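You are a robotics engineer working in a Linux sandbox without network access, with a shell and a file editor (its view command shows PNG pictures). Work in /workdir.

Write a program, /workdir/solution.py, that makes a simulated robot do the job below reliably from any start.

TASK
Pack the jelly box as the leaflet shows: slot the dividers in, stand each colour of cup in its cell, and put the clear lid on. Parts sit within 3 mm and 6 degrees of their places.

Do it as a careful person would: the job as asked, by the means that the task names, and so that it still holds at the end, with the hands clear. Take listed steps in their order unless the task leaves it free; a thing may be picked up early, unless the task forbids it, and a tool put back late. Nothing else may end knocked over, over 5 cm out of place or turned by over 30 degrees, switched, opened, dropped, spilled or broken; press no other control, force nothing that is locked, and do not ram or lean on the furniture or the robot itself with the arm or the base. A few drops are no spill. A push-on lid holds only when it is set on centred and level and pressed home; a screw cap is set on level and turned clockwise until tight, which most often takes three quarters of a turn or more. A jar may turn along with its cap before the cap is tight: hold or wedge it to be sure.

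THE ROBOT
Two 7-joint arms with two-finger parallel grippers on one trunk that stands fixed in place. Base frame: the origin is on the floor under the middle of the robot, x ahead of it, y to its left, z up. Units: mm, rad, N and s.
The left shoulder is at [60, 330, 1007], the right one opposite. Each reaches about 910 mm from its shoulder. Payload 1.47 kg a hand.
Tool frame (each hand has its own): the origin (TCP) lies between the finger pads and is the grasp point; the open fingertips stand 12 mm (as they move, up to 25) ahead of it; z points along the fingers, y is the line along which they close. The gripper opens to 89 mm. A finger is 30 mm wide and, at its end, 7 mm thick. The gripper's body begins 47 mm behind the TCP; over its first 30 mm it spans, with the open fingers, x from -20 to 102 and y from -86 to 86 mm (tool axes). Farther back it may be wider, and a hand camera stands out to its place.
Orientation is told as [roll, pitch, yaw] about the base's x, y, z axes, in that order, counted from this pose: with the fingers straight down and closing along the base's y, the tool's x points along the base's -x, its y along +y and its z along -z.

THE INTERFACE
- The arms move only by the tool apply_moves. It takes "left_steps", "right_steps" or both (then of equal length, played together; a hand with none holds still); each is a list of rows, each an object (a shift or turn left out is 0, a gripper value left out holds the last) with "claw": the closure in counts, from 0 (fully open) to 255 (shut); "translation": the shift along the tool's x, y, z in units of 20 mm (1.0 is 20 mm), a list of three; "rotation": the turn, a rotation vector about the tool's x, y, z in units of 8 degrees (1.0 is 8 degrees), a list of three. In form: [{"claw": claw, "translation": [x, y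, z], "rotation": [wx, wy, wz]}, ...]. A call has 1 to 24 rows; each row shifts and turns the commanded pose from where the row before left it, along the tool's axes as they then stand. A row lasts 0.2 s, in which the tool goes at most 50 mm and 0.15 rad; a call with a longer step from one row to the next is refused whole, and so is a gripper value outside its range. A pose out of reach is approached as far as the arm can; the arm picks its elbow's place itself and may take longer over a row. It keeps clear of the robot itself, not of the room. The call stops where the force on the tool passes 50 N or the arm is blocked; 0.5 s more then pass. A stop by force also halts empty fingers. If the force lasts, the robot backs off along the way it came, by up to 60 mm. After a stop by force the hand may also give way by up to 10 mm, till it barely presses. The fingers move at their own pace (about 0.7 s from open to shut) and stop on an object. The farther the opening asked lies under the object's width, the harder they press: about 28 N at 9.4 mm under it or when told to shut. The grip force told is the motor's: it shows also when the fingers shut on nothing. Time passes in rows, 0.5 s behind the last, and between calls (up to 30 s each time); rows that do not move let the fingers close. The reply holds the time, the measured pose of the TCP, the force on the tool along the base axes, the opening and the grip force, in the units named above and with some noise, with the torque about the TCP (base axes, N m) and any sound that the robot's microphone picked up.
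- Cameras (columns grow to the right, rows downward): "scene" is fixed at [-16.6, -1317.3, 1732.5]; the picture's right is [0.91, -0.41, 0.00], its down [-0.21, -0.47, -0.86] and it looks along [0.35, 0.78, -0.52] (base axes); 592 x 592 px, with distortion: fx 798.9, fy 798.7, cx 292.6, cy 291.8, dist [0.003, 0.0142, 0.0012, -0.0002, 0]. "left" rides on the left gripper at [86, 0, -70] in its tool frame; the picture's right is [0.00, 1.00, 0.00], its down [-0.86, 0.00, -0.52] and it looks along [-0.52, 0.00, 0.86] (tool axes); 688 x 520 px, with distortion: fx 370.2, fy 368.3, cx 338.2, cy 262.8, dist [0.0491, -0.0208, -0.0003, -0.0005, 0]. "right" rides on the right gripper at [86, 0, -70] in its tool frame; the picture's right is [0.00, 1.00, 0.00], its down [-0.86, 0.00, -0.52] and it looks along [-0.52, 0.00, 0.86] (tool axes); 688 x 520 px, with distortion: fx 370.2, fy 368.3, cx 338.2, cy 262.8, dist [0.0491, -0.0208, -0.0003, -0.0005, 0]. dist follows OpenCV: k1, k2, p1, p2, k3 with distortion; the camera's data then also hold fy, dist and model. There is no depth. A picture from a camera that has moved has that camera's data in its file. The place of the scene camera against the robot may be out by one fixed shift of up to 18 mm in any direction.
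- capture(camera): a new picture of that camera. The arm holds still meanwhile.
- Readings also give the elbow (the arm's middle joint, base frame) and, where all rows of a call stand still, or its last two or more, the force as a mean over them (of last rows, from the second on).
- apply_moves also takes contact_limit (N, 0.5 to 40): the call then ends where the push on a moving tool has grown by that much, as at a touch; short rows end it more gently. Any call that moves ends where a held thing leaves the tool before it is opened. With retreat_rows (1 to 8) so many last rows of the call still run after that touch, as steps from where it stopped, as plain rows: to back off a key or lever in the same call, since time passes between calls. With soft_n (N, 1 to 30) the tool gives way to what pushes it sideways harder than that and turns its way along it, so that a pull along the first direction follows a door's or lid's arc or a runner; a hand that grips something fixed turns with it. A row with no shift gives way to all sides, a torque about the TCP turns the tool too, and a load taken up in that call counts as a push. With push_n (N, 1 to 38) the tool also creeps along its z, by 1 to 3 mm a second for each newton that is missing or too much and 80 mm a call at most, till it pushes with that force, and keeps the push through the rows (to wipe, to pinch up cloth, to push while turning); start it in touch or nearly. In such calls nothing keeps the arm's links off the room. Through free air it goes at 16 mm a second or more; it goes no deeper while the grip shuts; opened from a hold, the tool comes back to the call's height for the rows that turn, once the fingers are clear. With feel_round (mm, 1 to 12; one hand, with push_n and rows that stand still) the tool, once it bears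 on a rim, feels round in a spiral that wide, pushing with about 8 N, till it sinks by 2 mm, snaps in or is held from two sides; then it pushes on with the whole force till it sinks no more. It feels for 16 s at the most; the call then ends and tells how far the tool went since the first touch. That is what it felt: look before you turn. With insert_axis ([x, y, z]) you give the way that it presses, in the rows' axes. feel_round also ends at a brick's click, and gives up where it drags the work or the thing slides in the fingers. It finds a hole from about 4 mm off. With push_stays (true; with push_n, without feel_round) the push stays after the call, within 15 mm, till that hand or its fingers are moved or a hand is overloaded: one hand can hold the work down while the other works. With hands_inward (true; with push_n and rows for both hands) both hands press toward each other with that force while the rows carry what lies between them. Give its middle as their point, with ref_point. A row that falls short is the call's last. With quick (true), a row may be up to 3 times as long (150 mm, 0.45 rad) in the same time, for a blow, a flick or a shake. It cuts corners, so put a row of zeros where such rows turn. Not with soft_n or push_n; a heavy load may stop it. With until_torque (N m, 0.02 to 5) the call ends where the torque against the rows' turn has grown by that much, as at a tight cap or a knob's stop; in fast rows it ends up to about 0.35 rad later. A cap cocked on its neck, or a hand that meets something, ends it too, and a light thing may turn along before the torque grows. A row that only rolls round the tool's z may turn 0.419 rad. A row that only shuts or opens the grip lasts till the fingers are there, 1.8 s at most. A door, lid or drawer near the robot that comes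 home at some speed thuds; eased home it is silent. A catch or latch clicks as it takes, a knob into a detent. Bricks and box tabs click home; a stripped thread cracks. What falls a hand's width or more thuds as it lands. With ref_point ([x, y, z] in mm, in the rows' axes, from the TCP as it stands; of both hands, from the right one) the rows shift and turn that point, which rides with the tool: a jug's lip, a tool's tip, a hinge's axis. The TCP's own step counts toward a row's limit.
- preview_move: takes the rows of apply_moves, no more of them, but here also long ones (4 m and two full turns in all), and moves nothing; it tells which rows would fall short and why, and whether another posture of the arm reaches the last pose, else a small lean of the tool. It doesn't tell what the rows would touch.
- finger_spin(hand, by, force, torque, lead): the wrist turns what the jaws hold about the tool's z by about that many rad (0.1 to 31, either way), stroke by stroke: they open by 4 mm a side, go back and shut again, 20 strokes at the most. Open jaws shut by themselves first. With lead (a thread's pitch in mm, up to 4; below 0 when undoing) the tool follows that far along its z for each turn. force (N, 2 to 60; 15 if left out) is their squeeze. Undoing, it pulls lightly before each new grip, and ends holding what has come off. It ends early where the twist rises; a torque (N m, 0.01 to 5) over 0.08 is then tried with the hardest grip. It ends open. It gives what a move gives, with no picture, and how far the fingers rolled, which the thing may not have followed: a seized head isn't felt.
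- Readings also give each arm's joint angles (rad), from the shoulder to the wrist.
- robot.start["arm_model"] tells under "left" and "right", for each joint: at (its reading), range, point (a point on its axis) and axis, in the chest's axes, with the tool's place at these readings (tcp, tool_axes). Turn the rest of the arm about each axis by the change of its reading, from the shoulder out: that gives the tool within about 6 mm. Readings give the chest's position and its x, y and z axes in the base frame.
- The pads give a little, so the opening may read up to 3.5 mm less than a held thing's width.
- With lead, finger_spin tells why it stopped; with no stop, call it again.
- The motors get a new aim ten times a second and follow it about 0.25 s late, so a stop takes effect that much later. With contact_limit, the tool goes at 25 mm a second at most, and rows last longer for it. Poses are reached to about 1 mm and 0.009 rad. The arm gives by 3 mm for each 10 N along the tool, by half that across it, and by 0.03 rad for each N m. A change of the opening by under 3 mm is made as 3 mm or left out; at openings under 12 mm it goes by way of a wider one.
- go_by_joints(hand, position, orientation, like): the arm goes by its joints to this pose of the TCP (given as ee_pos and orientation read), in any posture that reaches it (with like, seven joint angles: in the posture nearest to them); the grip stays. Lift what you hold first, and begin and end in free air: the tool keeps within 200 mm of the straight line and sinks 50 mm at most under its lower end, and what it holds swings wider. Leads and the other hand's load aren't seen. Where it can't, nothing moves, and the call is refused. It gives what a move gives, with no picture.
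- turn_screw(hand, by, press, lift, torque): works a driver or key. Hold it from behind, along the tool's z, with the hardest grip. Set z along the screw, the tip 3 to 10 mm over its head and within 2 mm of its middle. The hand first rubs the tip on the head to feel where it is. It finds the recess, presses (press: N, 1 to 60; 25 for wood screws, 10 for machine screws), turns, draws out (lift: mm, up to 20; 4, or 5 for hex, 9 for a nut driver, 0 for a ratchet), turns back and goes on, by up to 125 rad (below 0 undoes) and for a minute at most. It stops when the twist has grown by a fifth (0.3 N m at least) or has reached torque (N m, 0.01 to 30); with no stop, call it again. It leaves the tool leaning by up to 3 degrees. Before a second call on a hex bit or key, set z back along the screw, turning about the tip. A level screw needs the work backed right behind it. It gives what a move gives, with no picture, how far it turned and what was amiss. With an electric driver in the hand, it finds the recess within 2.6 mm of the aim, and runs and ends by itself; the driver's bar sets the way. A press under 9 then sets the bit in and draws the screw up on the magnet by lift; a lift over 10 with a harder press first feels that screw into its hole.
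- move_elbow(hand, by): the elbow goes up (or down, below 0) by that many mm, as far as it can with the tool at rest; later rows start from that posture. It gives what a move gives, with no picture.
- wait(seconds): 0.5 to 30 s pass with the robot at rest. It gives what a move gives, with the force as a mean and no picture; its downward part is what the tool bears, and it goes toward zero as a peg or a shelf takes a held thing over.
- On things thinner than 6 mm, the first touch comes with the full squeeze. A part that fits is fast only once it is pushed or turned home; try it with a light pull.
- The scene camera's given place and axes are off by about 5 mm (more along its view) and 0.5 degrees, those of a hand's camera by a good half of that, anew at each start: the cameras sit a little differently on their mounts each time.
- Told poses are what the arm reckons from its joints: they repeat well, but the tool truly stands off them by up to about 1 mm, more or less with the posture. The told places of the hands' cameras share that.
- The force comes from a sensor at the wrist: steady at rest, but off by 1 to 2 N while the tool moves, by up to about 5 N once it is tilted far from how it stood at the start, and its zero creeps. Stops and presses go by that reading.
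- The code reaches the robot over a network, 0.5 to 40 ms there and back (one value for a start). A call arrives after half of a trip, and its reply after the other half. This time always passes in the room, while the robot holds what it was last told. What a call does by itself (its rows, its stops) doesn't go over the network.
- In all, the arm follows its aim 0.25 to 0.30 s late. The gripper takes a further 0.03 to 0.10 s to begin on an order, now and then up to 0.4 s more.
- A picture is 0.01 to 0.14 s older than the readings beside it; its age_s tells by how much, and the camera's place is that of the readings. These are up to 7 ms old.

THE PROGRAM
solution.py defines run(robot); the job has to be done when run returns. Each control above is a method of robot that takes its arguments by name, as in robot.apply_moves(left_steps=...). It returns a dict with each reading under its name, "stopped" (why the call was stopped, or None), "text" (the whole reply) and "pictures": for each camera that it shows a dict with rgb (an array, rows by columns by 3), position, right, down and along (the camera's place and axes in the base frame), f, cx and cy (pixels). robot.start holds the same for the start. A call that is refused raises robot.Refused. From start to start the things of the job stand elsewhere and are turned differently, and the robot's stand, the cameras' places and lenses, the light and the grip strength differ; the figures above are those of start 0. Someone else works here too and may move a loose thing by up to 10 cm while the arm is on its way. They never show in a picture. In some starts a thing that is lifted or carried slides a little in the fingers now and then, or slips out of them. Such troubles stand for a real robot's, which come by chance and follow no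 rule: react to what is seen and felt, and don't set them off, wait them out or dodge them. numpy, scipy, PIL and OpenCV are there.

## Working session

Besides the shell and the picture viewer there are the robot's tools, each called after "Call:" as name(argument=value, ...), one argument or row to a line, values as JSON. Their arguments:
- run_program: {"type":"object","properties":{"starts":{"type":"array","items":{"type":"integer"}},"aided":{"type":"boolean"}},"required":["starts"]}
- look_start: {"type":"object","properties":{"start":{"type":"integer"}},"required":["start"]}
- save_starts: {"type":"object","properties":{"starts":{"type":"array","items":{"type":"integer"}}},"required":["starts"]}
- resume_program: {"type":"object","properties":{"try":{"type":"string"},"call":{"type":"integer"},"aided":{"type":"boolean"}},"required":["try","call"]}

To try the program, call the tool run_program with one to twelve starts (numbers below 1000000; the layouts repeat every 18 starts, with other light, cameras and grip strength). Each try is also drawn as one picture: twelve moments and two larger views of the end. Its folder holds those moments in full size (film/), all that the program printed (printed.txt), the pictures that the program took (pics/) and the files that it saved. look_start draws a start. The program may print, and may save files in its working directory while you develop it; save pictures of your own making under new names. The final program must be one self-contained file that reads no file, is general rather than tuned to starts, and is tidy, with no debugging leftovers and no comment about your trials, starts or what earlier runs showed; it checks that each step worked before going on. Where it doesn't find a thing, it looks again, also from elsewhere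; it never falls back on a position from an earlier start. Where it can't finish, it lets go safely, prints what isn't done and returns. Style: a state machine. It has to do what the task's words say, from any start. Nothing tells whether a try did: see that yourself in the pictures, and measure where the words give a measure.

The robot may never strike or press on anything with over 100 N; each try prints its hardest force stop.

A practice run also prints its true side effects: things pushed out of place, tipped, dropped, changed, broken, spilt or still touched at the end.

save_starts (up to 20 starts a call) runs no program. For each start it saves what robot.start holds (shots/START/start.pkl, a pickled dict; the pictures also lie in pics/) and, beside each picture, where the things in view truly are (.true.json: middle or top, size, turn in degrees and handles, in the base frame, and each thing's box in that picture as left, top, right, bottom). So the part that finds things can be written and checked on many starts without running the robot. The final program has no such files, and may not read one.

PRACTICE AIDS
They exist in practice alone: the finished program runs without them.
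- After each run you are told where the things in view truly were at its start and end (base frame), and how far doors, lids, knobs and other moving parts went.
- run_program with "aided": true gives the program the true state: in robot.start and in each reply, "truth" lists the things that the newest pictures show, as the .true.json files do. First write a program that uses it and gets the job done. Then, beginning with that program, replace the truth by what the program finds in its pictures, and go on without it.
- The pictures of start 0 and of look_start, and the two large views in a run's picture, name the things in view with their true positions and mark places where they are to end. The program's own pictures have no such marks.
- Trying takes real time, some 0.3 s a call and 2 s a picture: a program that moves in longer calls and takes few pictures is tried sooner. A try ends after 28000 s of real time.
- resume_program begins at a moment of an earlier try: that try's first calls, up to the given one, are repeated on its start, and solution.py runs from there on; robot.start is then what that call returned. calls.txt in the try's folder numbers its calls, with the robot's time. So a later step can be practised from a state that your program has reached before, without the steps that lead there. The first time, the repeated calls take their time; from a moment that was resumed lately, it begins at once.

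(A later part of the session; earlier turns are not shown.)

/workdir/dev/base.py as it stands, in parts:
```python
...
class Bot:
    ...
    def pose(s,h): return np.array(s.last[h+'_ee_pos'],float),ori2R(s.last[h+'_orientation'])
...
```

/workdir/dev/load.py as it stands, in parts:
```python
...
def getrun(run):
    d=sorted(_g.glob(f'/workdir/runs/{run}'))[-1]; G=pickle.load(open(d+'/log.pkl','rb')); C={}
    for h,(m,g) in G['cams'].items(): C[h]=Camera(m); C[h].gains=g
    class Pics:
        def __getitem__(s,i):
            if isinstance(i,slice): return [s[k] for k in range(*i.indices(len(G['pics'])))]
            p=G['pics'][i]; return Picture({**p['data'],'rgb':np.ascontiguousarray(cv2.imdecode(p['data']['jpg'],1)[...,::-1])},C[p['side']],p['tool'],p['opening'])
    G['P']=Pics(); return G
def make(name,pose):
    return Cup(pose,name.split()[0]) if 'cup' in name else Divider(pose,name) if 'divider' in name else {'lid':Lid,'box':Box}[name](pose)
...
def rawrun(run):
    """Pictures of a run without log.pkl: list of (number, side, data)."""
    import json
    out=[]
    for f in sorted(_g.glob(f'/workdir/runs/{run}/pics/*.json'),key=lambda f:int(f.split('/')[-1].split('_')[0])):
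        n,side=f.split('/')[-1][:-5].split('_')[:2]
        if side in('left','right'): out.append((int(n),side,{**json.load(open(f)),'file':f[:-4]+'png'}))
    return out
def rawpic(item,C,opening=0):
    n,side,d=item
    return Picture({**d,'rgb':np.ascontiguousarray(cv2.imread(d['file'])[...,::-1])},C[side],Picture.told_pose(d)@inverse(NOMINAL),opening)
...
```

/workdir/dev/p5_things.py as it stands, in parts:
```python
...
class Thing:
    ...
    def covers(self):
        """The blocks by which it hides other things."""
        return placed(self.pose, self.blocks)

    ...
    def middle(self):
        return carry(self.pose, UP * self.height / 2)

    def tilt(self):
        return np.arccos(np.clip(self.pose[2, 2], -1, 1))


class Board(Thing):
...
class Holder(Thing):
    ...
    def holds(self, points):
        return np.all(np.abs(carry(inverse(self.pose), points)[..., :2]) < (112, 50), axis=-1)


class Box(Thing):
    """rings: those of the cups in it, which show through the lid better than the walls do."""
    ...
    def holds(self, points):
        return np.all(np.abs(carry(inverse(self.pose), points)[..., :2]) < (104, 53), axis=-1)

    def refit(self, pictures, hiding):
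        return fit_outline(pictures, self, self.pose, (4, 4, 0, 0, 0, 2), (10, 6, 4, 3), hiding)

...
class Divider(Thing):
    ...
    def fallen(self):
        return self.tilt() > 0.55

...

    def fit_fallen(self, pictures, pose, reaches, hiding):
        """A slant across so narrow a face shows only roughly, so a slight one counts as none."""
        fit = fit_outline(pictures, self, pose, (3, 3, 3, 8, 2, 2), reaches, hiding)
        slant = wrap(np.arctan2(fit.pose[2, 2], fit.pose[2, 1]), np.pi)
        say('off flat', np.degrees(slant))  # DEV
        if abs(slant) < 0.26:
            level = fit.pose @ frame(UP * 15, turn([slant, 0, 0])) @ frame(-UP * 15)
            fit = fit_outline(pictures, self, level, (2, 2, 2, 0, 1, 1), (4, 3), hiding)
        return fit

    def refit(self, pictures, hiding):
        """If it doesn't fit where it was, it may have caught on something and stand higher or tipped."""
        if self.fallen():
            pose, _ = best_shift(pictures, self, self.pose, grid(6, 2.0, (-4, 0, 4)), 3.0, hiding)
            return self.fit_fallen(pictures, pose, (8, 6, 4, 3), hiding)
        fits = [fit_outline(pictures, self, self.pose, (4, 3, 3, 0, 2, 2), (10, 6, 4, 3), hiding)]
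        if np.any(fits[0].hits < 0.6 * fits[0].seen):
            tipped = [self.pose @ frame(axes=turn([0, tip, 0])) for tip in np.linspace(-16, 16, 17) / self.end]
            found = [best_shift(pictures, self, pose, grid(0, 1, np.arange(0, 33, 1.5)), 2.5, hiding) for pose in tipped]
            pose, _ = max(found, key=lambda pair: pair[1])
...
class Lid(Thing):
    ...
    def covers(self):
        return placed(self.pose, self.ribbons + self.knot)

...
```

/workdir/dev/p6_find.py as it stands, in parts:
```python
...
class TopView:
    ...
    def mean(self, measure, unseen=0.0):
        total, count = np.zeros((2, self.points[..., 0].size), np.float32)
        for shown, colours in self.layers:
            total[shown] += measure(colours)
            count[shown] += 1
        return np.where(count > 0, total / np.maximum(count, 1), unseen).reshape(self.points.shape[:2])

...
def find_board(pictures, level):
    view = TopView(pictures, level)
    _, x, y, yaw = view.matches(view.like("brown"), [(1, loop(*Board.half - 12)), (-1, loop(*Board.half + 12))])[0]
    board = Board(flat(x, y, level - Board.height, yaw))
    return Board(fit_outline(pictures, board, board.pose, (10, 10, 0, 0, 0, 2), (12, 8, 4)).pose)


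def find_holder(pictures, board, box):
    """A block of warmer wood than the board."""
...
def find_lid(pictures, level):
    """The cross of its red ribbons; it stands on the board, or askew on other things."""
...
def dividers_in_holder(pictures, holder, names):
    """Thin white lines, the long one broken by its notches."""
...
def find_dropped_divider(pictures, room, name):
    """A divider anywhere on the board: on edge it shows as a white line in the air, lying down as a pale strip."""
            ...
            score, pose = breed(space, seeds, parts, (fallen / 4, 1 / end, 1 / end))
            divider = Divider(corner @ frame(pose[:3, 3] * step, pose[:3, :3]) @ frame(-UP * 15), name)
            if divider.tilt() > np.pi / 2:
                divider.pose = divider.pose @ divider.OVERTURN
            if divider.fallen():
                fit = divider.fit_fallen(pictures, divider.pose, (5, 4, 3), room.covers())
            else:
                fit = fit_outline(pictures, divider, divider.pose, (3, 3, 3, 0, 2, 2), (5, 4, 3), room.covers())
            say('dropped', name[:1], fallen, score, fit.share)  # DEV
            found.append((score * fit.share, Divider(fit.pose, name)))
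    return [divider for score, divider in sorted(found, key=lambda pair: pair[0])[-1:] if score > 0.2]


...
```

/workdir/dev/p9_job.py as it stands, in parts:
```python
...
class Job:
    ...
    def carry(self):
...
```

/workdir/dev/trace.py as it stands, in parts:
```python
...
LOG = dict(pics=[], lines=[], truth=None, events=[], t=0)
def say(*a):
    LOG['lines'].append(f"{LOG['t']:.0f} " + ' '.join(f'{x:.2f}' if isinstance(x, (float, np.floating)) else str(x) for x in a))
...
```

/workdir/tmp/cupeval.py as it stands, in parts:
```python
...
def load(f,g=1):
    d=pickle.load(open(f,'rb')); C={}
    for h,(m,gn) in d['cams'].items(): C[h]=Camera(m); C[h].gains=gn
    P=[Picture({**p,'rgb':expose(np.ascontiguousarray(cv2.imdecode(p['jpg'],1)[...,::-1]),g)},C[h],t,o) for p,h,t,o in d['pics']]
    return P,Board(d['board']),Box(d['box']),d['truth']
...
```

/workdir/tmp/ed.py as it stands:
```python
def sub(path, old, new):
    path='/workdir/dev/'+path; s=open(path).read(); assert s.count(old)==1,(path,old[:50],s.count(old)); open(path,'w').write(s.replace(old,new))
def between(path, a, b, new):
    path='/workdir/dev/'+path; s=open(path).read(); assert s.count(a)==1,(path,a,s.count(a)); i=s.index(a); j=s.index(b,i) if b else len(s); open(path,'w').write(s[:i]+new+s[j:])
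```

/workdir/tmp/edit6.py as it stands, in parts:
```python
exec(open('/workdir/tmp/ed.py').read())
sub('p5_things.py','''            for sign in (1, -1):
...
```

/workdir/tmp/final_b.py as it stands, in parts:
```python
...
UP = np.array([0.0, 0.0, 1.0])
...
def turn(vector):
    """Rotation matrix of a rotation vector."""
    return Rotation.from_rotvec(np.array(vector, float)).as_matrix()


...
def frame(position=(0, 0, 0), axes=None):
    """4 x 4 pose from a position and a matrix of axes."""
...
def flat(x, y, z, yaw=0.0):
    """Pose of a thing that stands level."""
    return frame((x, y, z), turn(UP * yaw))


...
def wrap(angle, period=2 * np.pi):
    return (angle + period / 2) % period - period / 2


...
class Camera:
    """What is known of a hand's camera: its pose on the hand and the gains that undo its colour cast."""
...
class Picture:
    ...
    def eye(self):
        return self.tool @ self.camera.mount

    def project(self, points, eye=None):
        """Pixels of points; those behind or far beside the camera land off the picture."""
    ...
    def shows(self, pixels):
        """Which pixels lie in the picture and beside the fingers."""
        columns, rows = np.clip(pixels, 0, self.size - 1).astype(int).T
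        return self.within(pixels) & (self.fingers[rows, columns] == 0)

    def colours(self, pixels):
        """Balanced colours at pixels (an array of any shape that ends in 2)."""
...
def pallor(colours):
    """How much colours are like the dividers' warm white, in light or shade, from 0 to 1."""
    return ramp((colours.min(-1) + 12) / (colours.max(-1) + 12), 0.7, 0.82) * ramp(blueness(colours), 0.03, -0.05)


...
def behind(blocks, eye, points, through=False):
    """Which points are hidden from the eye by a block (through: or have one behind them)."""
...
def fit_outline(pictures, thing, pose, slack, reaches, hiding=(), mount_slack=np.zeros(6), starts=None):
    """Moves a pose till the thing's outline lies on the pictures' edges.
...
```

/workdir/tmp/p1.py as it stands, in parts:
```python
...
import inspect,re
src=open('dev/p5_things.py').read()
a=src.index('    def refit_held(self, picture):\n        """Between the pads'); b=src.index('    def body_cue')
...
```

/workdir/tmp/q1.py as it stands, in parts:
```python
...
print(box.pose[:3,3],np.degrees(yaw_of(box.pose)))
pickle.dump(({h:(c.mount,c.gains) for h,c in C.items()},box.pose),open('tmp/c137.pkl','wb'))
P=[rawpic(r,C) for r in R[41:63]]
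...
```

View /workdir/tmp/m.png

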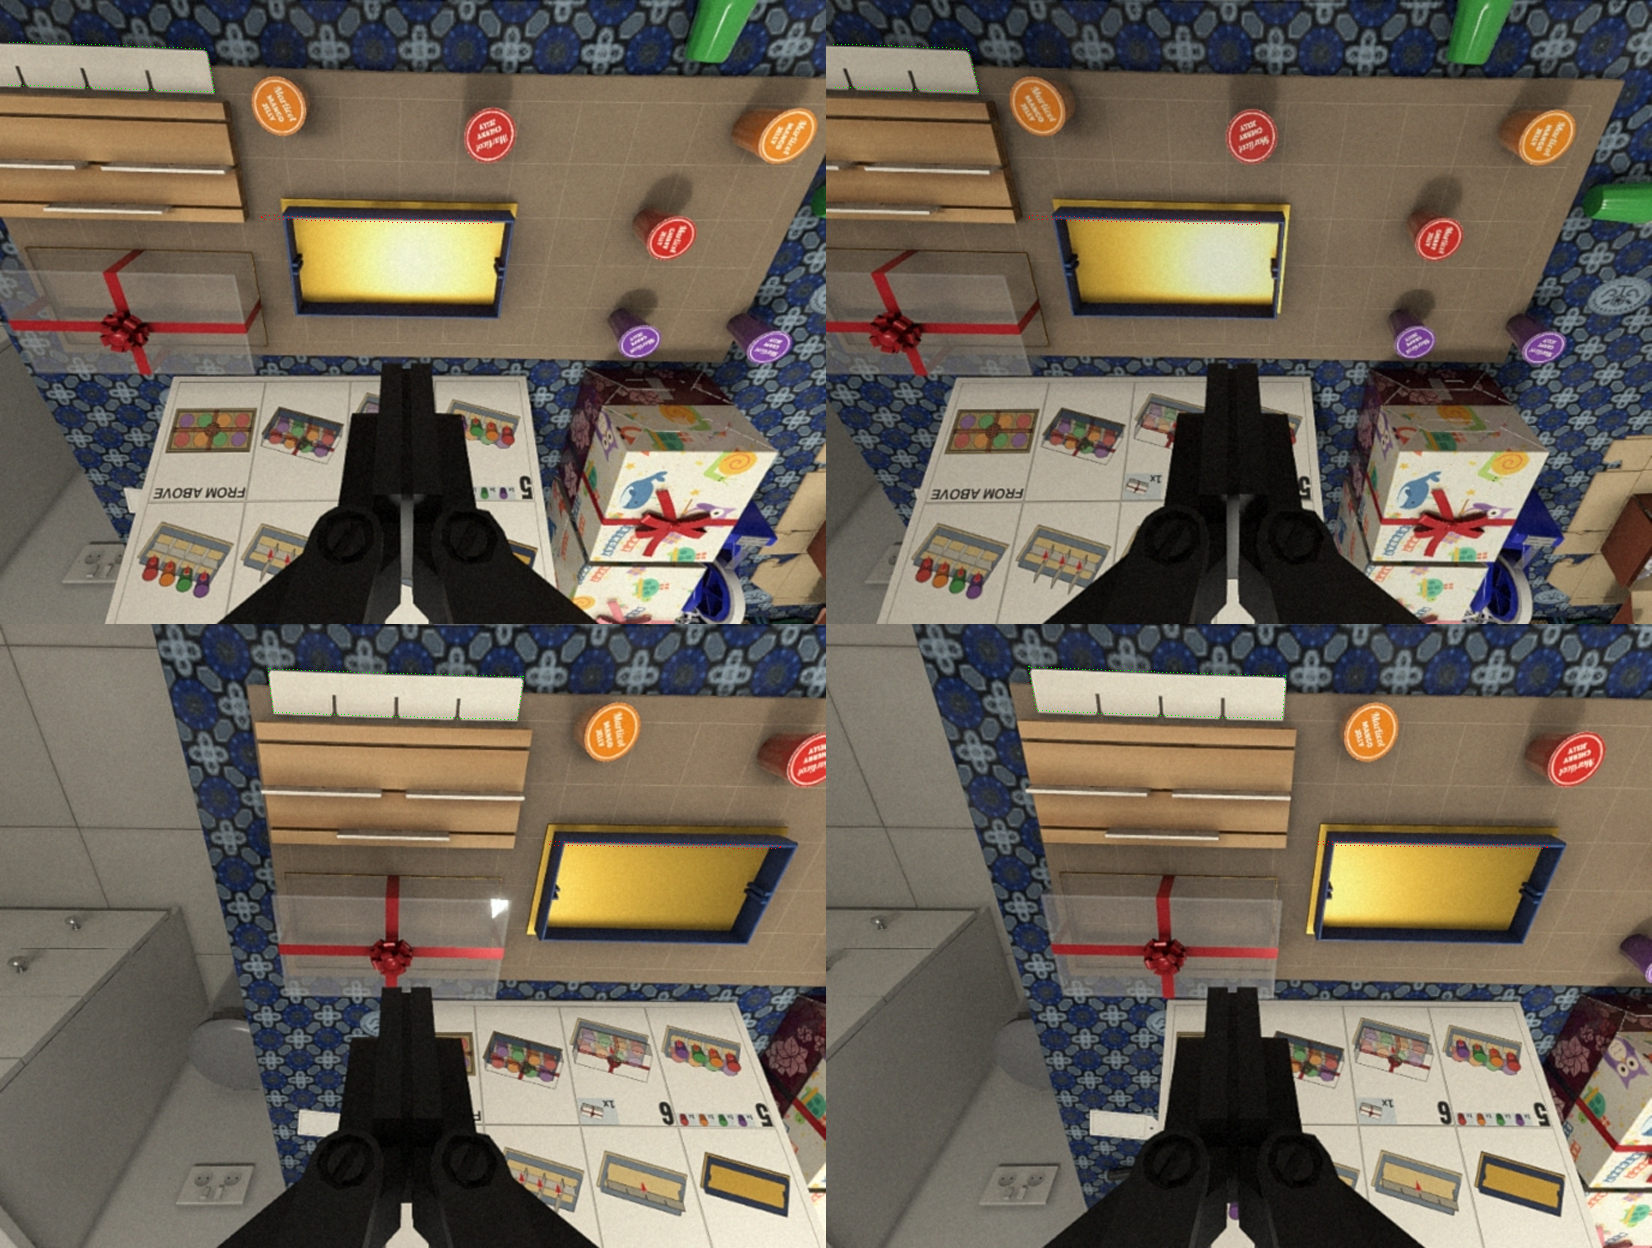

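```bash
cd /workdir; grep -l "find_dropped_divider\|find_dividers" tmp/*.py dev/*.py; grep -c "dropped " runs/*/log.txt | grep -v ":0"; grep -H "slipped" runs/*/printed.txt | grep divider; sed -n 1,74p dev/p6_find.py; sed -n 100,128p dev/p6_find.py; cat dev/drop.py dev/build.py
```

```text
tmp/b.py
tmp/e10.py
tmp/e11.py
tmp/e12.py
tmp/f1.py
tmp/f4.py
tmp/final_a.py
tmp/final_b.py
tmp/q1.py
tmp/tf.py
dev/p6_find.py
dev/p9_job.py
runs/014_start19/log.txt:2
runs/014_start22/log.txt:8
runs/015_start22/log.txt:22
runs/015_start24/log.txt:6
runs/015_start28/log.txt:12
runs/016_start22/log.txt:10
runs/016_start24/log.txt:12
runs/019_start39/log.txt:2
runs/007_start0/printed.txt:setback: the short divider has slipped out of the fingers
runs/010_start0/printed.txt:setback: the short divider has slipped out of the fingers
runs/012_start24/printed.txt:setback: the long divider has slipped out of the fingers
runs/014_start19/printed.txt:setback: the long divider has slipped out of the fingers
runs/014_start19/printed.txt:setback: the short divider has slipped out of the fingers
runs/014_start19/printed.txt:setback: the short divider has slipped out of the fingers
runs/014_start22/printed.txt:setback: the long divider has slipped out of the fingers
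runs/015_start22/printed.txt:setback: the long divider has slipped out of the fingers
runs/015_start24/printed.txt:setback: the long divider has slipped out of the fingers
runs/015_start24/printed.txt:setback: the short divider has slipped out of the fingers
runs/015_start24/printed.txt:setback: the short divider has slipped out of the fingers
runs/015_start28/printed.txt:setback: the long divider has slipped out of the fingers
runs/015_start28/printed.txt:setback: the short divider has slipped out of the fingers
runs/015_start28/printed.txt:setback: the short divider has slipped out of the fingers
runs/015_start28/printed.txt:setback: the short divider has slipped out of the fingers
runs/016_start22/printed.txt:setback: the long divider has slipped out of the fingers
runs/016_start22/printed.txt:setback: the short divider has slipped out of the fingers
runs/016_start22/printed.txt:setback: the short divider has slipped out of the fingers
runs/016_start22/printed.txt:setback: the short divider has slipped out of the fingers
runs/016_start24/printed.txt:setback: the long divider has slipped out of the fingers
runs/016_start24/printed.txt:setback: the short divider has slipped out of the fingers
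runs/016_start24/printed.txt:setback: the short divider has slipped out of the fingers
runs/017_start10/printed.txt:setback: the long divider has slipped out of the fingers
runs/018_start113/printed.txt:setback: the short divider has slipped out of the fingers
runs/021_start113/printed.txt:setback: the short divider has slipped out of the fingers
runs/023_start137/printed.txt:setback: the long divider has slipped out of the fingers
runs/023_start140/printed.txt:setback: the short divider has slipped out of the fingers
runs/023_start140/printed.txt:setback: the short divider has slipped out of the fingers


# ---------------------------------------------------------------- finding the things in a set of pictures

WORK_AREA = np.array([[200.0, -700.0], [1000.0, 700.0]])
HEADINGS = np.radians(np.arange(0, 360, 22.5))


class TopView:
    """Pictures laid over each other on one level: what lies on that level comes out sharp."""

    def __init__(self, pictures, level, area=WORK_AREA, step=3.0):
        self.corner, self.step = area[0], step
        xs, ys = [np.arange(low, high, step) for low, high in area.T]
        self.points = np.stack(np.meshgrid(xs, ys, [level], indexing="ij"), -1)[:, :, 0]
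        self.layers = []
        for picture in pictures:
            pixels = picture.project(self.points.reshape(-1, 3))
            shown = picture.shows(pixels)
            self.layers.append((shown, picture.colours(pixels[shown])))

    def mean(self, measure, unseen=0.0):
        total, count = np.zeros((2, self.points[..., 0].size), np.float32)
        for shown, colours in self.layers:
            total[shown] += measure(colours)
            count[shown] += 1
        return np.where(count > 0, total / np.maximum(count, 1), unseen).reshape(self.points.shape[:2])

    def like(self, name):
        return self.mean(lambda colours: likeness(colours, name))

    def peaks(self, image, least):
        """Where an image has its peaks, highest first."""
        peaks = (image == ndimage.maximum_filter(image, int(27 / self.step))) & (image > least)
        return self.points[peaks][np.argsort(-image[peaks])]

    def discs(self, radius):
        """How sharply the colour changes all round a circle about each point, from 0 to 1."""
        image = np.dstack([self.mean(lambda colours: np.log(colours[:, k] + 12)) for k in range(3)])
        changes = []
        for way in ROUND[::3]:
            inner, outer, beyond = [ndimage.shift(image, way * (radius + by) / self.step, order=1) for by in (-2.5, 2.5, 7.5)]
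            changes.append(np.linalg.norm(inner - outer, axis=2) - np.linalg.norm(outer - beyond, axis=2))
        return np.tanh(np.array(changes) / 0.2).mean(0)

    def matches(self, image, strokes):
        """Where a pattern fits, best first: (score, x, y, yaw). strokes: (weight, points in the pattern's frame)."""
        half = int(max(np.linalg.norm(points, axis=1).max() for _, points in strokes) / self.step) + 1
        best, yaws = np.full(image.shape, -np.inf), np.zeros(image.shape)
        for yaw in np.linspace(0, np.pi, min(2 * half, 150), endpoint=False):
            kernel = np.zeros((2 * half + 1, 2 * half + 1), np.float32)
            for weight, points in strokes:
                cells = np.round(carry(flat(0, 0, 0, yaw), points)[:, :2] / self.step).astype(int) + half
                np.add.at(kernel, tuple(cells.T), weight / len(points))
            score = cv2.filter2D(image.astype(np.float32), -1, kernel, borderType=cv2.BORDER_CONSTANT)
            yaws[score > best] = yaw
            best = np.maximum(best, score)
        peaks = best == ndimage.maximum_filter(best, int(30 / self.step))
        found = np.c_[best[peaks], self.points[peaks][:, :2], yaws[peaks]]
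        return found[np.argsort(-found[:, 0])]


def dashes(*spans):
    """Points along stretches of the x axis, and their mirror images."""
    xs = np.concatenate([np.arange(low, high + 0.1) for low, high in spans])
    return np.outer(np.r_[xs, -xs], [1, 0, 0])


def loop(x, y):
    """Points round a rectangle with these half sizes."""
    corners = np.array([[x, y, 0], [-x, y, 0], [-x, -y, 0], [x, -y, 0], [x, y, 0]], float)
    return np.vstack([np.linspace(a, b, int(np.linalg.norm(a - b) / 2) + 1) for a, b in zip(corners, corners[1:])])




def find_board(pictures, level):
    view = TopView(pictures, level)
    _, x, y, yaw = view.matches(view.like("brown"), [(1, loop(*Board.half - 12)), (-1, loop(*Board.half + 12))])[0]
    board = Board(flat(x, y, level - Board.height, yaw))
    return Board(fit_outline(pictures, board, board.pose, (10, 10, 0, 0, 0, 2), (12, 8, 4)).pose)


def find_holder(pictures, board, box):
    """A block of warmer wood than the board."""
    view = TopView(pictures, board.top() + Holder.height)
    warmth = view.mean(lambda colours: np.clip(colours[:, 0] - colours[:, 2], 0, 130))
    warmth[box.holds(view.points) | (board.inset(view.points) < -60)] = 0
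    _, x, y, yaw = view.matches(warmth, [(1, loop(108, 46)), (0.5, loop(70, 20)), (-1, loop(116, 54))])[0]
    return Holder(flat(x, y, board.top(), yaw))


def find_lid(pictures, level):
    """The cross of its red ribbons; it stands on the board, or askew on other things."""
    fits = []
    for foot, slack in ((level, (6, 6, 4, 2, 2, 3)), (level + 25, (6, 6, 10, 12, 8, 3))):
        view = TopView(pictures, foot + Lid.height)
        _, x, y, yaw = view.matches(view.like("red"), [(1, loop(104, 2)), (-1, loop(104, 18)),
                                                       (0.6, loop(2, 53)), (-0.6, loop(18, 53))])[0]
        lid = Lid(flat(x, y, foot, yaw))
        fits.append(fit_outline(pictures, lid, lid.pose, slack, (16, 12, 8, 5, 3) if fits else (8, 5, 3)))
    fit = max(fits, key=lambda fit: fit.share)
    return [Lid(fit.pose)] if fit.share > 0.35 else []


_lift, _choose, _rng = Job.lift, Job.choose, None
def _drop(self):
    global _rng
    arm, thing = self.arm, self.move.thing
    if _rng is None:
        _rng = np.random.default_rng(int(abs(self.robot.start['left_ee_pos'][0] * 10 + self.room.box.pose[0, 3] * 100))); self.dropped = set()
    if not isinstance(thing, Divider) or self.place is None or self.place in self.dropped or self.other().load is not None or len(self.dropped) > len(self.seated):
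        return _lift(self)
    self.dropped.add(self.place); f = _rng.choice([-1, 0, 0, 0.1, 0.2, 0.35, 0.6]); arm.rise(20, 4); arm.rise(HOVER - 20 if f >= 0 else 15)
    _, _, self.target, above = best_pose(self.room, arm, thing, self.goals(), inverse(arm.load_pose), self.move.grip.loose, (thing,))
    stops = np.array([arm.joints] + route(self.room, arm, above))
    at = lambda f: np.array([np.interp(f * (len(stops) - 1), np.arange(len(stops)), stops[:, k]) for k in range(7)])
    if f > 0: arm.swing(at(f))
    goal = arm.linkage.forward(at(max(f, 0) + 0.25))[0][0]; way = (goal[:3, 3] - arm.pose[:3, 3]) @ arm.pose[:3, :3]
    arm.load = None; say('DROP', thing.name, f, arm.pose[:3, 3])
    arm._rows([{"translation": (way / 60).clip(-1.4, 1.4).tolist(), "claw": 232} for k in range(3)])
    arm.load = thing; self.complaints = []; arm.set_opening(0)
_drop.__name__ = 'lift'; Job.lift = _drop
def choose(self):
    return self.finish if len(self.seated) >= 4 else _choose(self)
Job.choose = choose
import glob,sys
src=''.join(open(f).read() for f in sorted(glob.glob('/workdir/dev/p[0-9]*.py')))
if 'final' in sys.argv: src=''.join(l for l in src.splitlines(True) if '# DEV' not in l)
else: src+=''.join(open(f'/workdir/dev/{n}.py').read() for n in ['trace']+sys.argv[1:])
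compile(src,'solution.py','exec'); open('/workdir/solution.py','w').write(src); print(len(src.splitlines()),'lines')
```

```bash
cd /workdir; cat > tmp/q2.py <<'EOF'
"""Collects the surveys that follow a divider's drop into tmp/dcases.pkl (run, picture indices, room data, truth)."""
exec(open('/workdir/dev/load.py').read())
cases=[]
for run in '014_start19 014_start22 015_start22 015_start24 015_start28 016_start22 016_start24 017_start10 021_start113 019_start39 012_start24 010_start0 017_start4 017_start11 017_start13 017_start15 017_start16 020_start44'.split():
    try: G=getrun(run)
    except Exception as e: print(run,e); continue
    W=[e for e in G['events'] if e['kind']=='world']
    for k,w in enumerate(W):
        S=[i for i in range(w['n']) if G['pics'][i]['state']=='survey']; idx=[S[-1]]
        while idx[0]-1 in S and len(idx)<24: idx.insert(0,idx[0]-1)
        T={}
        for i in idx:
            for t in G['pics'][i]['truth'] or []:
                if 'divider' in t['name'] and 'holder' not in t['name']: T[(t['name'],tuple(np.round(np.array(t['centre'])/8)))]=t
        box=w['box']; odd=[t for t in T.values() if not(t['tilt']<4 and abs(t['centre'][2]-788.5)<1.6)]
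        if odd or k==0:
            cases.append(dict(run=run,k=k,idx=idx,box=box,board=w['board'],things=w['things'],truth=list(T.values()),odd=odd))
            print(run,k,len(idx),[(t['name'][:1],t['centre'],t['tilt'],t['yaw']) for t in odd])
pickle.dump(cases,open('tmp/dcases.pkl','wb'))
EOF
python3 tmp/q2.py; cat runs/023_start140/printed.txt
```

```text
014_start19 0 24 []
014_start19 3 24 [('s', [514.0, -110.0, 784.0], 92, -83.0)]
014_start22 0 24 []
014_start22 1 22 [('l', [558.0, -183.0, 787.0], 90, -89.0)]
014_start22 2 24 [('l', [558.0, -183.0, 787.0], 90, -89.0)]
014_start22 3 24 [('l', [558.0, -183.0, 787.0], 90, -89.0)]
014_start22 4 24 [('l', [558.0, -183.0, 787.0], 90, -89.0)]
015_start22 0 24 []
015_start22 1 22 [('l', [557.0, -184.0, 787.0], 90, -89.0)]
015_start22 2 24 [('l', [560.0, -183.0, 787.0], 90, -87.0), ('s', [526.0, 9.0, 784.0], 0, -89.0)]
015_start22 3 24 [('l', [559.0, -183.0, 787.0], 90, -87.0), ('s', [526.0, 9.0, 784.0], 0, -89.0)]
015_start22 4 22 [('l', [551.0, -184.0, 787.0], 90, -88.0), ('s', [526.0, 9.0, 784.0], 0, -89.0)]
015_start24 0 24 []
015_start24 1 22 [('l', [569.0, 1.0, 810.0], 16, -91.0)]
015_start24 3 24 [('s', [553.0, -143.0, 770.0], 90, -91.0)]
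015_start28 0 24 []
015_start28 1 22 [('l', [401.0, -142.0, 801.0], 0, -90.0)]
015_start28 2 24 [('s', [419.0, -82.0, 787.0], 90, -90.0)]
015_start28 3 24 [('s', [419.0, -82.0, 787.0], 90, -89.0), ('s', [519.0, -9.0, 784.0], 0, -95.0)]
015_start28 4 22 [('s', [419.0, -82.0, 787.0], 90, -89.0), ('s', [517.0, 127.0, 804.0], 90, -99.0)]
015_start28 5 24 [('s', [410.0, -83.0, 787.0], 90, -93.0)]
016_start22 0 24 []
016_start22 1 22 [('l', [640.0, -30.0, 773.0], 94, -1.0)]
016_start22 4 22 [('s', [663.0, -29.0, 772.0], 94, 25.0)]
016_start22 5 24 [('s', [663.0, -29.0, 772.0], 94, 25.0)]
016_start22 6 24 [('s', [663.0, -29.0, 772.0], 94, 25.0)]
016_start22 7 22 [('s', [663.0, -29.0, 772.0], 94, 25.0)]
016_start24 0 24 []
016_start24 1 22 [('l', [473.0, -120.0, 801.0], 0, -90.0)]
016_start24 2 24 [('l', [473.0, -120.0, 801.0], 0, -90.0)]
016_start24 3 24 [('l', [473.0, -120.0, 801.0], 0, -90.0)]
016_start24 4 22 [('s', [569.0, -10.0, 772.0], 98, -14.0)]
016_start24 5 24 [('s', [569.0, -10.0, 772.0], 98, -14.0)]
016_start24 6 24 [('s', [569.0, -10.0, 772.0], 98, -14.0)]
016_start24 7 22 [('s', [569.0, -10.0, 772.0], 98, -14.0)]
016_start24 8 24 [('s', [569.0, -10.0, 772.0], 98, -14.0)]
017_start10 0 24 []
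021_start113 0 24 []
019_start39 0 24 []
012_start24 0 24 []
012_start24 1 22 [('l', [463.0, -145.0, 787.0], 90, -90.0)]
012_start24 2 24 [('l', [463.0, -145.0, 787.0], 90, -90.0)]
012_start24 3 24 [('l', [464.0, -145.0, 787.0], 90, -90.0), ('s', [596.0, -17.0, 770.0], 90, -5.0)]
010_start0 0 24 []
017_start4 0 24 []
017_start11 0 24 []
017_start13 0 24 []
017_start15 0 22 []
017_start16 0 24 []
020_start44 0 24 []
setback: the short divider has slipped out of the fingers
setback: the short divider has slipped out of the fingers
The box is packed and the lid is on.
```

```bash
cd /workdir; python3 - <<'EOF'
exec(open('/workdir/tmp/ed.py').read())
between('p5_things.py','    def fit_fallen(self, pictures, pose, reaches, hiding):','    def refit(self, pictures, hiding):\n        """If it doesn','''    def fit_fallen(self, pictures, pose, reaches, hiding):
        """A slant across so narrow a face shows only roughly, so it counts as none if it is slight or none fits better."""
        fit = fit_outline(pictures, self, pose, (3, 3, 3, 8, 2, 2), reaches, hiding)
        slant = wrap(np.arctan2(fit.pose[2, 2], fit.pose[2, 1]), np.pi)
        level = fit.pose @ frame(UP * 15, turn([slant, 0, 0])) @ frame(-UP * 15)
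        level = fit_outline(pictures, self, level, (2, 2, 2, 0, 1, 1), (6, 4, 3) if abs(slant) > 0.26 else (4, 3), hiding)
        say('off flat', np.degrees(slant), fit.share, level.share)  # DEV
        return level if abs(slant) < 0.26 or level.share > fit.share else fit

    def whiteness(self, pictures, hiding):
        """How much the pictures show its warm white on its top edge or, if it has fallen, on its face; from 0 to 1."""
        spots = np.meshgrid(np.linspace(4 - self.end, self.end - 4, 30), [0], (6, 15, 24) if self.fallen() else (30,))
        points, shown = carry(self.pose, np.stack(spots, -1).reshape(-1, 3)), [np.zeros(3)]
        for picture in pictures:
            pixels = picture.project(points)
            shown.append(pallor(picture.colours(pixels[picture.shows(pixels) & ~behind(hiding, picture.eye[:3, 3], points)])))
        return np.concatenate(shown).mean()

''')
sub('p6_find.py',"""            say('dropped', name[:1], fallen, score, fit.share)  # DEV
""","""            say('dropped', name[:1], fallen, score, fit.share, Divider(fit.pose, name).whiteness(pictures, room.covers()), Divider(fit.pose, name).middle(), round(np.degrees(Divider(fit.pose, name).tilt())))  # DEV
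""")
EOF
cat > tmp/q3.py <<'EOF'
import sys
exec(open('/workdir/dev/load.py').read())
class Rm(Room):
    def __init__(s): s.things=[]; s.clutter=None; s.leeway=0; s.floor=760
def cases():
    part=int(sys.argv[1]); last=None
    if part==0:
        cams,bp=pickle.load(open('tmp/c137.pkl','rb')); C={}
        for h,(m,g) in cams.items(): C[h]=Camera(m); C[h].gains=g
        R=rawrun('023_start137')[2:]; P=[rawpic(r,C) for r in R[41:63]]
        yield dict(run='137',k=1,box=bp,board=find_board(P,769).pose,odd=[dict(name='long divider',centre=[357,-233,770],tilt=90,yaw=-91)],truth=None,things=[]),P
    for c in pickle.load(open('tmp/dcases.pkl','rb'))[part::2]:
        if last!=c['run']: G=getrun(c['run']); last=c['run']
        yield c,[G['P'][i] for i in c['idx']]
for c,P in cases():
    room=Rm(); room.box=Box(c['box']); room.board=Board(c['board']); room.holder=find_holder(P,room.board,room.box); room.things=find_lid(P,769)
    if c['truth'] is None: room.things+=list(dividers_in_holder(P,room.holder,['short divider']*3))
    else:
        for t in c['truth']:
            if t not in c['odd']: room.things.append(Divider(flat(t['centre'][0],t['centre'][1],t['centre'][2]-15,np.radians(t['yaw'])),t['name']))
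        room.things+=[make(n,p) for n,p in c['things'] if 'cup' in n and room.box.holds(p[:3,3])]
    print('==',c['run'],c['k'],[(t['name'][:1],t['centre'],t['tilt']) for t in c['odd']])
    for name in sorted(t['name'] for t in c['odd']) or ['long divider','short divider']:
        LOG['lines'].clear(); got=find_dropped_divider(P,room,name)
        err=[min(np.linalg.norm(d.middle()-t['centre']) for t in c['odd']).round(1) if c['odd'] else 'FALSE' for d in got]
        print('   ',name[:1],'->',err,' | '.join(l[2:].replace('dropped ','') for l in LOG['lines']),flush=True)
        if c['odd']: room.things+=got
EOF
(timeout 560 python3 tmp/q3.py 0 > tmp/q3a.txt 2>&1 & timeout 560 python3 tmp/q3.py 1 > tmp/q3b.txt 2>&1; wait); cat tmp/q3a.txt tmp/q3b.txt
```

```text
== 137 1 [('l', [357, -233, 770], 90)]
    l -> [np.float64(259.6)] l False 0.43 0.76 0.54 [469.5   0.  791.4] 0 | off flat 27.44 0.78 0.72 | l True 0.39 0.78 0.93 [ 356.2 -220.2  812.2] 63
== 014_start19 0 []
    l -> [] l False 0.20 0.18 0.17 [480.  220.  798.4] 1 | off flat -6.81 0.33 0.31 | l True 0.20 0.31 0.71 [ 672.5 -339.7  811.6] 90
    s -> ['FALSE'] off flat -89.22 0.10 0.10 | s False 0.26 0.10 0.06 [398.8 170.  800.3] 90 | off flat -7.50 0.70 0.64 | s True 0.37 0.64 0.87 [ 663.1 -291.4  821.4] 90
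== 014_start22 0 []
    l -> [] l False 0.38 0.26 0.05 [820.3 403.2 792.4] 11 | l True 0.30 0.09 0.94 [777.1 168.  810.2] 28
    s -> ['FALSE'] off flat -85.93 0.11 0.09 | s False 0.33 0.11 0.05 [745.7 407.6 799.6] 33 | off flat 2.61 0.67 0.66 | s True 0.32 0.66 0.79 [ 696.5 -123.4  822.3] 90
== 014_start22 2 [('l', [558.0, -183.0, 787.0], 90)]
    l -> [np.float64(1.8)] l False 0.40 0.22 0.03 [823.6 403.8 781.4] 5 | off flat -2.76 0.92 0.91 | l True 0.62 0.91 0.98 [ 557.5 -183.   788.7] 90
== 014_start22 4 [('l', [558.0, -183.0, 787.0], 90)]
    l -> [np.float64(1.5)] l False 0.41 0.28 0.08 [819.  406.1 790.2] 12 | off flat -6.32 0.94 0.96 | l True 0.53 0.96 0.98 [ 557.4 -182.9  788.4] 90
== 015_start22 1 [('l', [557.0, -184.0, 787.0], 90)]
    l -> [np.float64(3.3)] l False 0.39 0.28 0.08 [818.5 406.4 790.8] 12 | off flat -6.74 0.84 0.84 | l True 0.52 0.84 0.98 [ 557.  -183.3  790.2] 90
== 015_start22 3 [('l', [559.0, -183.0, 787.0], 90), ('s', [526.0, 9.0, 784.0], 0)]
    l -> [np.float64(1.4)] l False 0.43 0.48 0.48 [524.   31.1 785.7] 0 | off flat -1.44 0.82 0.82 | l True 0.57 0.82 0.98 [ 559.3 -183.5  788.3] 90
    s -> [np.float64(1.6)] s False 0.78 0.90 0.99 [524.8   9.9 784.5] 0 | s True 0.41 0.91 0.99 [523.8   9.9 784.1] 5
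== 015_start24 0 []
    l -> [] l False 0.24 0.38 0.24 [690.1 424.3 805.1] 19 | l True 0.18 0.13 0.66 [ 717.9 -100.5  810.6] 24
    s -> [] s False 0.35 0.46 0.25 [702.3 437.3 795.6] 0 | off flat -4.77 0.60 0.56 | s True 0.34 0.56 0.85 [ 669.6 -201.3  824.1] 90
== 015_start24 3 [('s', [553.0, -143.0, 770.0], 90)]
    s -> [np.float64(1.5)] s False 0.34 0.48 0.29 [700.2 438.6 800.7] 5 | off flat -8.81 0.75 0.78 | s True 0.46 0.78 0.83 [ 553.7 -143.3  771.3] 90
== 015_start28 1 [('l', [401.0, -142.0, 801.0], 0)]
    l -> [np.float64(1.3)] l False 0.64 0.93 0.92 [ 400.2 -142.1  802. ] 1 | l True 0.35 0.87 0.89 [ 400.7 -138.6  824.7] 19
== 015_start28 3 [('s', [419.0, -82.0, 787.0], 90), ('s', [519.0, -9.0, 784.0], 0)]
    s -> [np.float64(0.8)] s False 0.75 0.86 0.99 [518.7  -8.5 784.6] 1 | off flat -0.98 0.97 0.96 | s True 0.53 0.96 0.99 [418.6 -81.7 789.1] 90
    s -> [np.float64(2.1)] s False 0.36 0.43 0.00 [401.1 167.4 779.9] 8 | off flat -1.01 0.97 0.97 | s True 0.53 0.97 0.99 [418.6 -81.8 789.1] 90
== 015_start28 5 [('s', [410.0, -83.0, 787.0], 90)]
    s -> [np.float64(3.5)] s False 0.43 0.58 0.04 [416.9 506.8 797. ] 27 | off flat -2.33 0.82 0.83 | s True 0.51 0.83 0.99 [408.8 -82.1 790.1] 90
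== 016_start22 1 [('l', [640.0, -30.0, 773.0], 94)]
    l -> [np.float64(2.3)] l False 0.40 0.27 0.07 [815.3 406.3 790.6] 12 | off flat -5.55 0.95 0.91 | l True 0.54 0.91 0.99 [637.9 -29.4 773.9] 90
== 016_start22 5 [('s', [663.0, -29.0, 772.0], 94)]
    s -> [np.float64(3.0)] s False 0.38 0.33 0.03 [800.9 395.9 782.8] 13 | off flat -5.24 0.90 0.86 | s True 0.51 0.86 0.97 [661.1 -28.8 774.4] 90
== 016_start22 7 [('s', [663.0, -29.0, 772.0], 94)]
    s -> [np.float64(2.1)] s False 0.33 0.33 0.01 [798.6 409.1 780.6] 10 | off flat -4.96 0.95 0.90 | s True 0.54 0.90 0.98 [661.4 -28.8 773.3] 90
== 016_start24 1 [('l', [473.0, -120.0, 801.0], 0)]
    l -> [np.float64(247.8)] l False 0.29 0.77 0.45 [562.4 110.5 783.7] 0 | off flat 15.88 0.33 0.31 | l True 0.20 0.33 0.70 [ 679.  -251.   804.6] 74
== 016_start24 3 [('l', [473.0, -120.0, 801.0], 0)]
    l -> [np.float64(0.5)] l False 0.63 0.92 0.73 [ 473.2 -120.2  801.5] 0 | off flat 55.56 0.12 0.14 | l True 0.18 0.14 0.75 [ 718.4 -102.1  812.3] 90
== 016_start24 5 [('s', [569.0, -10.0, 772.0], 98)]
    s -> [np.float64(1.9)] s False 0.40 0.75 0.57 [560.5 152.1 784.1] 0 | off flat -9.38 0.93 0.86 | s True 0.45 0.86 0.98 [570.5 -10.8 772.8] 90
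== 016_start24 7 [('s', [569.0, -10.0, 772.0], 98)]
    s -> [np.float64(2.8)] off flat 89.13 0.01 0.27 | s False 0.32 0.27 0.01 [417.9 271.9 807.9] 90 | off flat -9.07 0.94 0.78 | s True 0.46 0.78 0.97 [569.9 -11.4 774.3] 90
== 017_start10 0 []
    l -> [] l False 0.23 0.18 0.01 [394.6 121.1 775.2] 0 | off flat 42.52 0.11 0.09 | l True 0.21 0.11 0.70 [ 669.5 -102.2  806.6] 48
    s -> [] s False 0.35 0.35 0.00 [394.4 138.2 782.3] 10 | off flat -13.05 0.52 0.56 | s True 0.33 0.56 0.79 [ 555.9 -203.   822.5] 90
== 019_start39 0 []
    l -> [] l False 0.22 0.25 0.13 [647.8 401.8 794.8] 14 | off flat 8.38 0.25 0.22 | l True 0.17 0.22 0.50 [ 571.5 -286.8  824.7] 90
    s -> ['FALSE'] off flat -87.09 0.08 0.05 | s False 0.38 0.08 0.03 [380.8 254.6 814.9] 47 | off flat -5.28 0.68 0.62 | s True 0.33 0.62 0.81 [ 618.1 -252.8  823.7] 90
== 012_start24 1 [('l', [463.0, -145.0, 787.0], 90)]
    l -> [np.float64(1.3)] l False 0.26 0.79 0.58 [561.9 110.5 782.5] 0 | off flat -5.78 0.96 0.98 | l True 0.50 0.98 0.91 [ 463.8 -145.9  787.5] 90
== 012_start24 3 [('l', [464.0, -145.0, 787.0], 90), ('s', [596.0, -17.0, 770.0], 90)]
    l -> [np.float64(0.7)] l False 0.36 0.77 0.62 [561.8 121.9 782.1] 0 | off flat -3.59 0.97 0.96 | l True 0.50 0.96 0.91 [ 464.2 -145.4  787.6] 90
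    s -> [np.float64(1.0)] off flat 89.61 0.36 0.30 | s False 0.40 0.36 0.08 [696.  431.6 802.7] 34 | off flat -1.12 0.94 0.94 | s True 0.45 0.94 0.98 [596.8 -17.1 770.5] 90
== 017_start4 0 []
    l -> [] l False 0.36 0.22 0.03 [840.2 400.4 783.7] 6 | l True 0.28 0.13 0.93 [778.  167.  810.6] 30
    s -> ['FALSE'] off flat -89.04 0.23 0.45 | s False 0.29 0.45 0.61 [ 723.7 -184.2  800.8] 90 | off flat -0.96 0.63 0.64 | s True 0.34 0.64 0.83 [ 765.2 -237.6  823.2] 90
== 017_start13 0 []
    l -> [] l False 0.23 0.36 0.21 [710.3 287.5 795.6] 12 | off flat -0.61 0.18 0.20 | l True 0.19 0.20 0.39 [ 678.4 -169.3  794.3] 90
    s -> [] off flat 82.46 0.12 0.10 | s False 0.34 0.12 0.44 [ 642.3 -253.3  853.3] 63 | off flat -6.21 0.62 0.57 | s True 0.31 0.57 0.77 [ 622.7 -214.3  825.2] 90
== 017_start16 0 []
    l -> ['FALSE'] l False 0.45 0.88 0.56 [574.3 -44.1 784.3] 0 | off flat -46.29 0.44 0.09 | l True 0.24 0.44 0.73 [ 736.9 -212.1  779.2] 46
    s -> ['FALSE'] s False 0.42 0.88 0.44 [574.3 -94.8 784.3] 1 | off flat 0.73 0.62 0.63 | s True 0.31 0.63 0.78 [ 656.4 -353.4  821.8] 90
== 014_start19 3 [('s', [514.0, -110.0, 784.0], 92)]
    s -> [np.float64(2.7)] off flat 88.46 0.19 0.19 | s False 0.29 0.19 0.03 [400.8 184.9 806.3] 38 | off flat -1.30 0.59 0.59 | s True 0.47 0.59 0.99 [ 515.4 -112.1  783. ] 90
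== 014_start22 1 [('l', [558.0, -183.0, 787.0], 90)]
    l -> [np.float64(1.0)] l False 0.40 0.28 0.07 [816.4 406.3 791.2] 12 | off flat -5.95 0.94 0.95 | l True 0.54 0.95 0.97 [ 557.8 -182.7  787.9] 90
== 014_start22 3 [('l', [558.0, -183.0, 787.0], 90)]
    l -> [np.float64(1.1)] l False 0.38 0.22 0.03 [818.7 402.2 785.7] 8 | off flat -4.17 0.93 0.94 | l True 0.60 0.94 0.98 [ 557.8 -183.2  788. ] 90
== 015_start22 0 []
    l -> [] l False 0.40 0.26 0.05 [829.8 402.7 791.2] 11 | l True 0.29 0.09 0.91 [775.7 168.2 810.3] 27
    s -> [] s False 0.33 0.28 0.05 [806.5 394.8 780.4] 3 | off flat 28.28 0.46 0.53 | s True 0.30 0.53 0.85 [ 751.4 -237.3  819.3] 90
== 015_start22 2 [('l', [560.0, -183.0, 787.0], 90), ('s', [526.0, 9.0, 784.0], 0)]
    l -> [np.float64(2.1)] l False 0.46 0.57 0.54 [524.2  48.2 785.1] 1 | off flat -2.77 0.82 0.81 | l True 0.59 0.81 0.98 [ 559.4 -183.2  789. ] 90
    s -> [np.float64(1.4)] s False 0.80 0.96 0.99 [524.8   9.5 784.5] 0 | s True 0.41 0.99 0.99 [523.5   9.5 784.2] 5
== 015_start22 4 [('l', [551.0, -184.0, 787.0], 90), ('s', [526.0, 9.0, 784.0], 0)]
    l -> [np.float64(3.7)] l False 0.48 0.57 0.52 [524.5  30.9 785.9] 0 | off flat -3.88 0.86 0.85 | l True 0.54 0.85 0.98 [ 551.2 -183.   790.5] 90
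    s -> [np.float64(1.8)] s False 0.83 0.98 0.99 [524.9   9.9 785.1] 0 | s True 0.39 0.95 0.99 [523.1   9.9 785.1] 7
== 015_start24 1 [('l', [569.0, 1.0, 810.0], 16)]
    l -> [np.float64(16.2)] l False 0.49 0.71 0.62 [568.5 -15.2 809.1] 16 | off flat 3.86 0.22 0.22 | l True 0.20 0.22 0.69 [ 687.5 -248.8  806. ] 90
== 015_start28 0 []
    l -> [] l False 0.26 0.35 0.01 [398.3 143.3 774.3] 0 | off flat 50.09 0.13 0.10 | l True 0.21 0.13 0.74 [ 664.6 -101.8  807.3] 41
    s -> [] s False 0.38 0.30 0.00 [395.  138.6 781.4] 9 | off flat -8.31 0.47 0.55 | s True 0.30 0.55 0.79 [ 535.4 -201.9  823. ] 90
== 015_start28 2 [('s', [419.0, -82.0, 787.0], 90)]
    s -> [np.float64(2.5)] s False 0.29 0.76 0.42 [554.9 165.7 785.2] 0 | off flat -5.21 0.86 0.89 | s True 0.53 0.89 0.98 [418.7 -81.4 789.4] 90
== 015_start28 4 [('s', [419.0, -82.0, 787.0], 90), ('s', [517.0, 127.0, 804.0], 90)]
    s -> [np.float64(1.9)] off flat 89.14 0.21 0.07 | s False 0.32 0.21 0.06 [457.4 251.  813.7] 48 | off flat -3.49 0.83 0.82 | s True 0.51 0.82 0.99 [418.2 -82.  788.7] 90
    s -> [np.float64(1.7)] off flat 89.14 0.21 0.07 | s False 0.32 0.21 0.06 [457.4 251.  813.7] 48 | off flat -0.20 0.81 0.81 | s True 0.41 0.81 0.99 [516.5 127.7 805.5] 90
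== 016_start22 0 []
    l -> [] l False 0.39 0.25 0.04 [824.1 404.  790.4] 11 | off flat 57.66 0.13 0.10 | l True 0.20 0.13 0.83 [ 779.5 -125.3  820.4] 35
    s -> ['FALSE'] s False 0.34 0.30 0.02 [798.7 400.2 782. ] 12 | off flat 2.25 0.64 0.64 | s True 0.33 0.64 0.79 [ 696.7 -123.2  822.9] 90
== 016_start22 4 [('s', [663.0, -29.0, 772.0], 94)]
    s -> [np.float64(1.8)] s False 0.33 0.31 0.04 [803.  395.1 782. ] 12 | off flat 6.27 0.95 0.88 | s True 0.54 0.88 0.98 [661.6 -28.6 773.1] 90
== 016_start22 6 [('s', [663.0, -29.0, 772.0], 94)]
    s -> [np.float64(2.1)] s False 0.31 0.44 0.05 [747.3 406.9 801.4] 29 | off flat -6.50 0.84 0.83 | s True 0.52 0.83 0.99 [661.5 -28.6 773.4] 90
== 016_start24 0 []
    l -> [] l False 0.23 0.33 0.24 [694.5 426.1 807.5] 24 | off flat 15.07 0.30 0.26 | l True 0.19 0.30 0.72 [ 683.3 -249.6  796.3] 75
    s -> ['FALSE'] s False 0.36 0.70 0.54 [560.1 174.4 783.7] 0 | off flat -6.42 0.64 0.60 | s True 0.34 0.60 0.84 [ 670.  -202.5  823. ] 90
== 016_start24 2 [('l', [473.0, -120.0, 801.0], 0)]
    l -> [np.float64(1.0)] l False 0.78 0.89 0.75 [ 473.9 -119.9  800.4] 0 | off flat 14.99 0.32 0.32 | l True 0.20 0.32 0.73 [ 679.  -251.8  805.7] 75
== 016_start24 4 [('s', [569.0, -10.0, 772.0], 98)]
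    s -> [np.float64(3.0)] off flat 89.57 0.00 0.16 | s False 0.33 0.16 0.00 [415.4 303.4 819.7] 90 | off flat 8.38 0.93 0.77 | s True 0.44 0.77 0.98 [570.1 -11.3 774.5] 90
== 016_start24 6 [('s', [569.0, -10.0, 772.0], 98)]
    s -> [np.float64(2.6)] s False 0.41 0.71 0.46 [559.8 172.1 783.6] 1 | off flat 7.44 0.94 0.80 | s True 0.46 0.80 0.98 [570.  -11.3 774. ] 90
== 016_start24 8 [('s', [569.0, -10.0, 772.0], 98)]
    s -> [np.float64(2.0)] s False 0.41 0.71 0.39 [559.6 172.1 784.5] 1 | off flat 8.20 0.95 0.87 | s True 0.46 0.87 0.98 [570.4 -10.9 773.1] 90
== 021_start113 0 []
    l -> [] l False 0.22 0.28 0.10 [794.7 358.5 800.1] 17 | l True 0.18 0.14 0.77 [ 791.5 -177.3  829.5] 25
    s -> ['FALSE'] s False 0.32 0.74 0.65 [624.6 -22.5 783.8] 0 | off flat -5.92 0.64 0.61 | s True 0.31 0.61 0.80 [ 706.  -187.3  822.8] 90
== 012_start24 0 []
    l -> [] l False 0.27 0.40 0.26 [690.9 423.7 808.2] 23 | l True 0.18 0.12 0.65 [ 717.1 -101.7  810.5] 29
    s -> ['FALSE'] off flat 83.06 0.35 0.27 | s False 0.39 0.35 0.12 [692.6 430.9 807. ] 37 | off flat -8.88 0.69 0.60 | s True 0.35 0.60 0.83 [ 669.6 -202.8  821.8] 90
== 012_start24 2 [('l', [463.0, -145.0, 787.0], 90)]
    l -> [np.float64(1.7)] l False 0.33 0.72 0.44 [562.3 101.9 783.2] 0 | off flat -4.47 0.95 0.96 | l True 0.52 0.96 0.90 [ 464.  -145.5  788.2] 90
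== 010_start0 0 []
    l -> [] l False 0.23 0.41 0.08 [764.8 333.8 787.7] 10 | off flat 53.51 0.07 0.08 | l True 0.23 0.08 0.59 [ 777.9 -194.2  796.2] 90
    s -> ['FALSE'] off flat 87.49 0.23 0.34 | s False 0.29 0.34 0.63 [ 682.  -242.5  803.5] 90 | off flat -2.95 0.69 0.68 | s True 0.34 0.68 0.83 [ 657.8 -181.7  822.2] 90
== 017_start11 0 []
    l -> [] l False 0.23 0.41 0.13 [664.7 333.4 789.7] 11 | off flat 22.41 0.33 0.33 | l True 0.18 0.33 0.87 [ 625.6 -251.3  793. ] 90
    s -> [] off flat 89.49 0.04 0.03 | s False 0.32 0.04 0.01 [393.7 104.3 818.1] 57 | off flat -19.30 0.51 0.59 | s True 0.34 0.59 0.84 [ 551.3 -178.7  822.7] 90
== 017_start15 0 []
    l -> ['FALSE'] l False 0.34 0.66 0.51 [486.3  95.6 836.4] 7 | l True 0.21 0.16 0.39 [686.1 -80.1 841.8] 24
    s -> [] off flat -86.84 0.17 0.08 | s False 0.37 0.17 0.14 [489.1  90.2 856.7] 37 | off flat -13.48 0.61 0.58 | s True 0.32 0.58 0.81 [ 659.9 -242.7  825.1] 90
== 020_start44 0 []
    l -> ['FALSE'] l False 0.38 0.89 0.49 [524.8  55.7 784. ] 0 | off flat 40.08 0.27 0.27 | l True 0.23 0.27 0.58 [ 698.3 -107.3  769.8] 56
    s -> ['FALSE'] s False 0.33 0.76 0.38 [524.6 121.6 784.6] 2 | off flat -3.97 0.64 0.62 | s True 0.35 0.62 0.80 [ 670.6 -253.7  820.9] 90
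```

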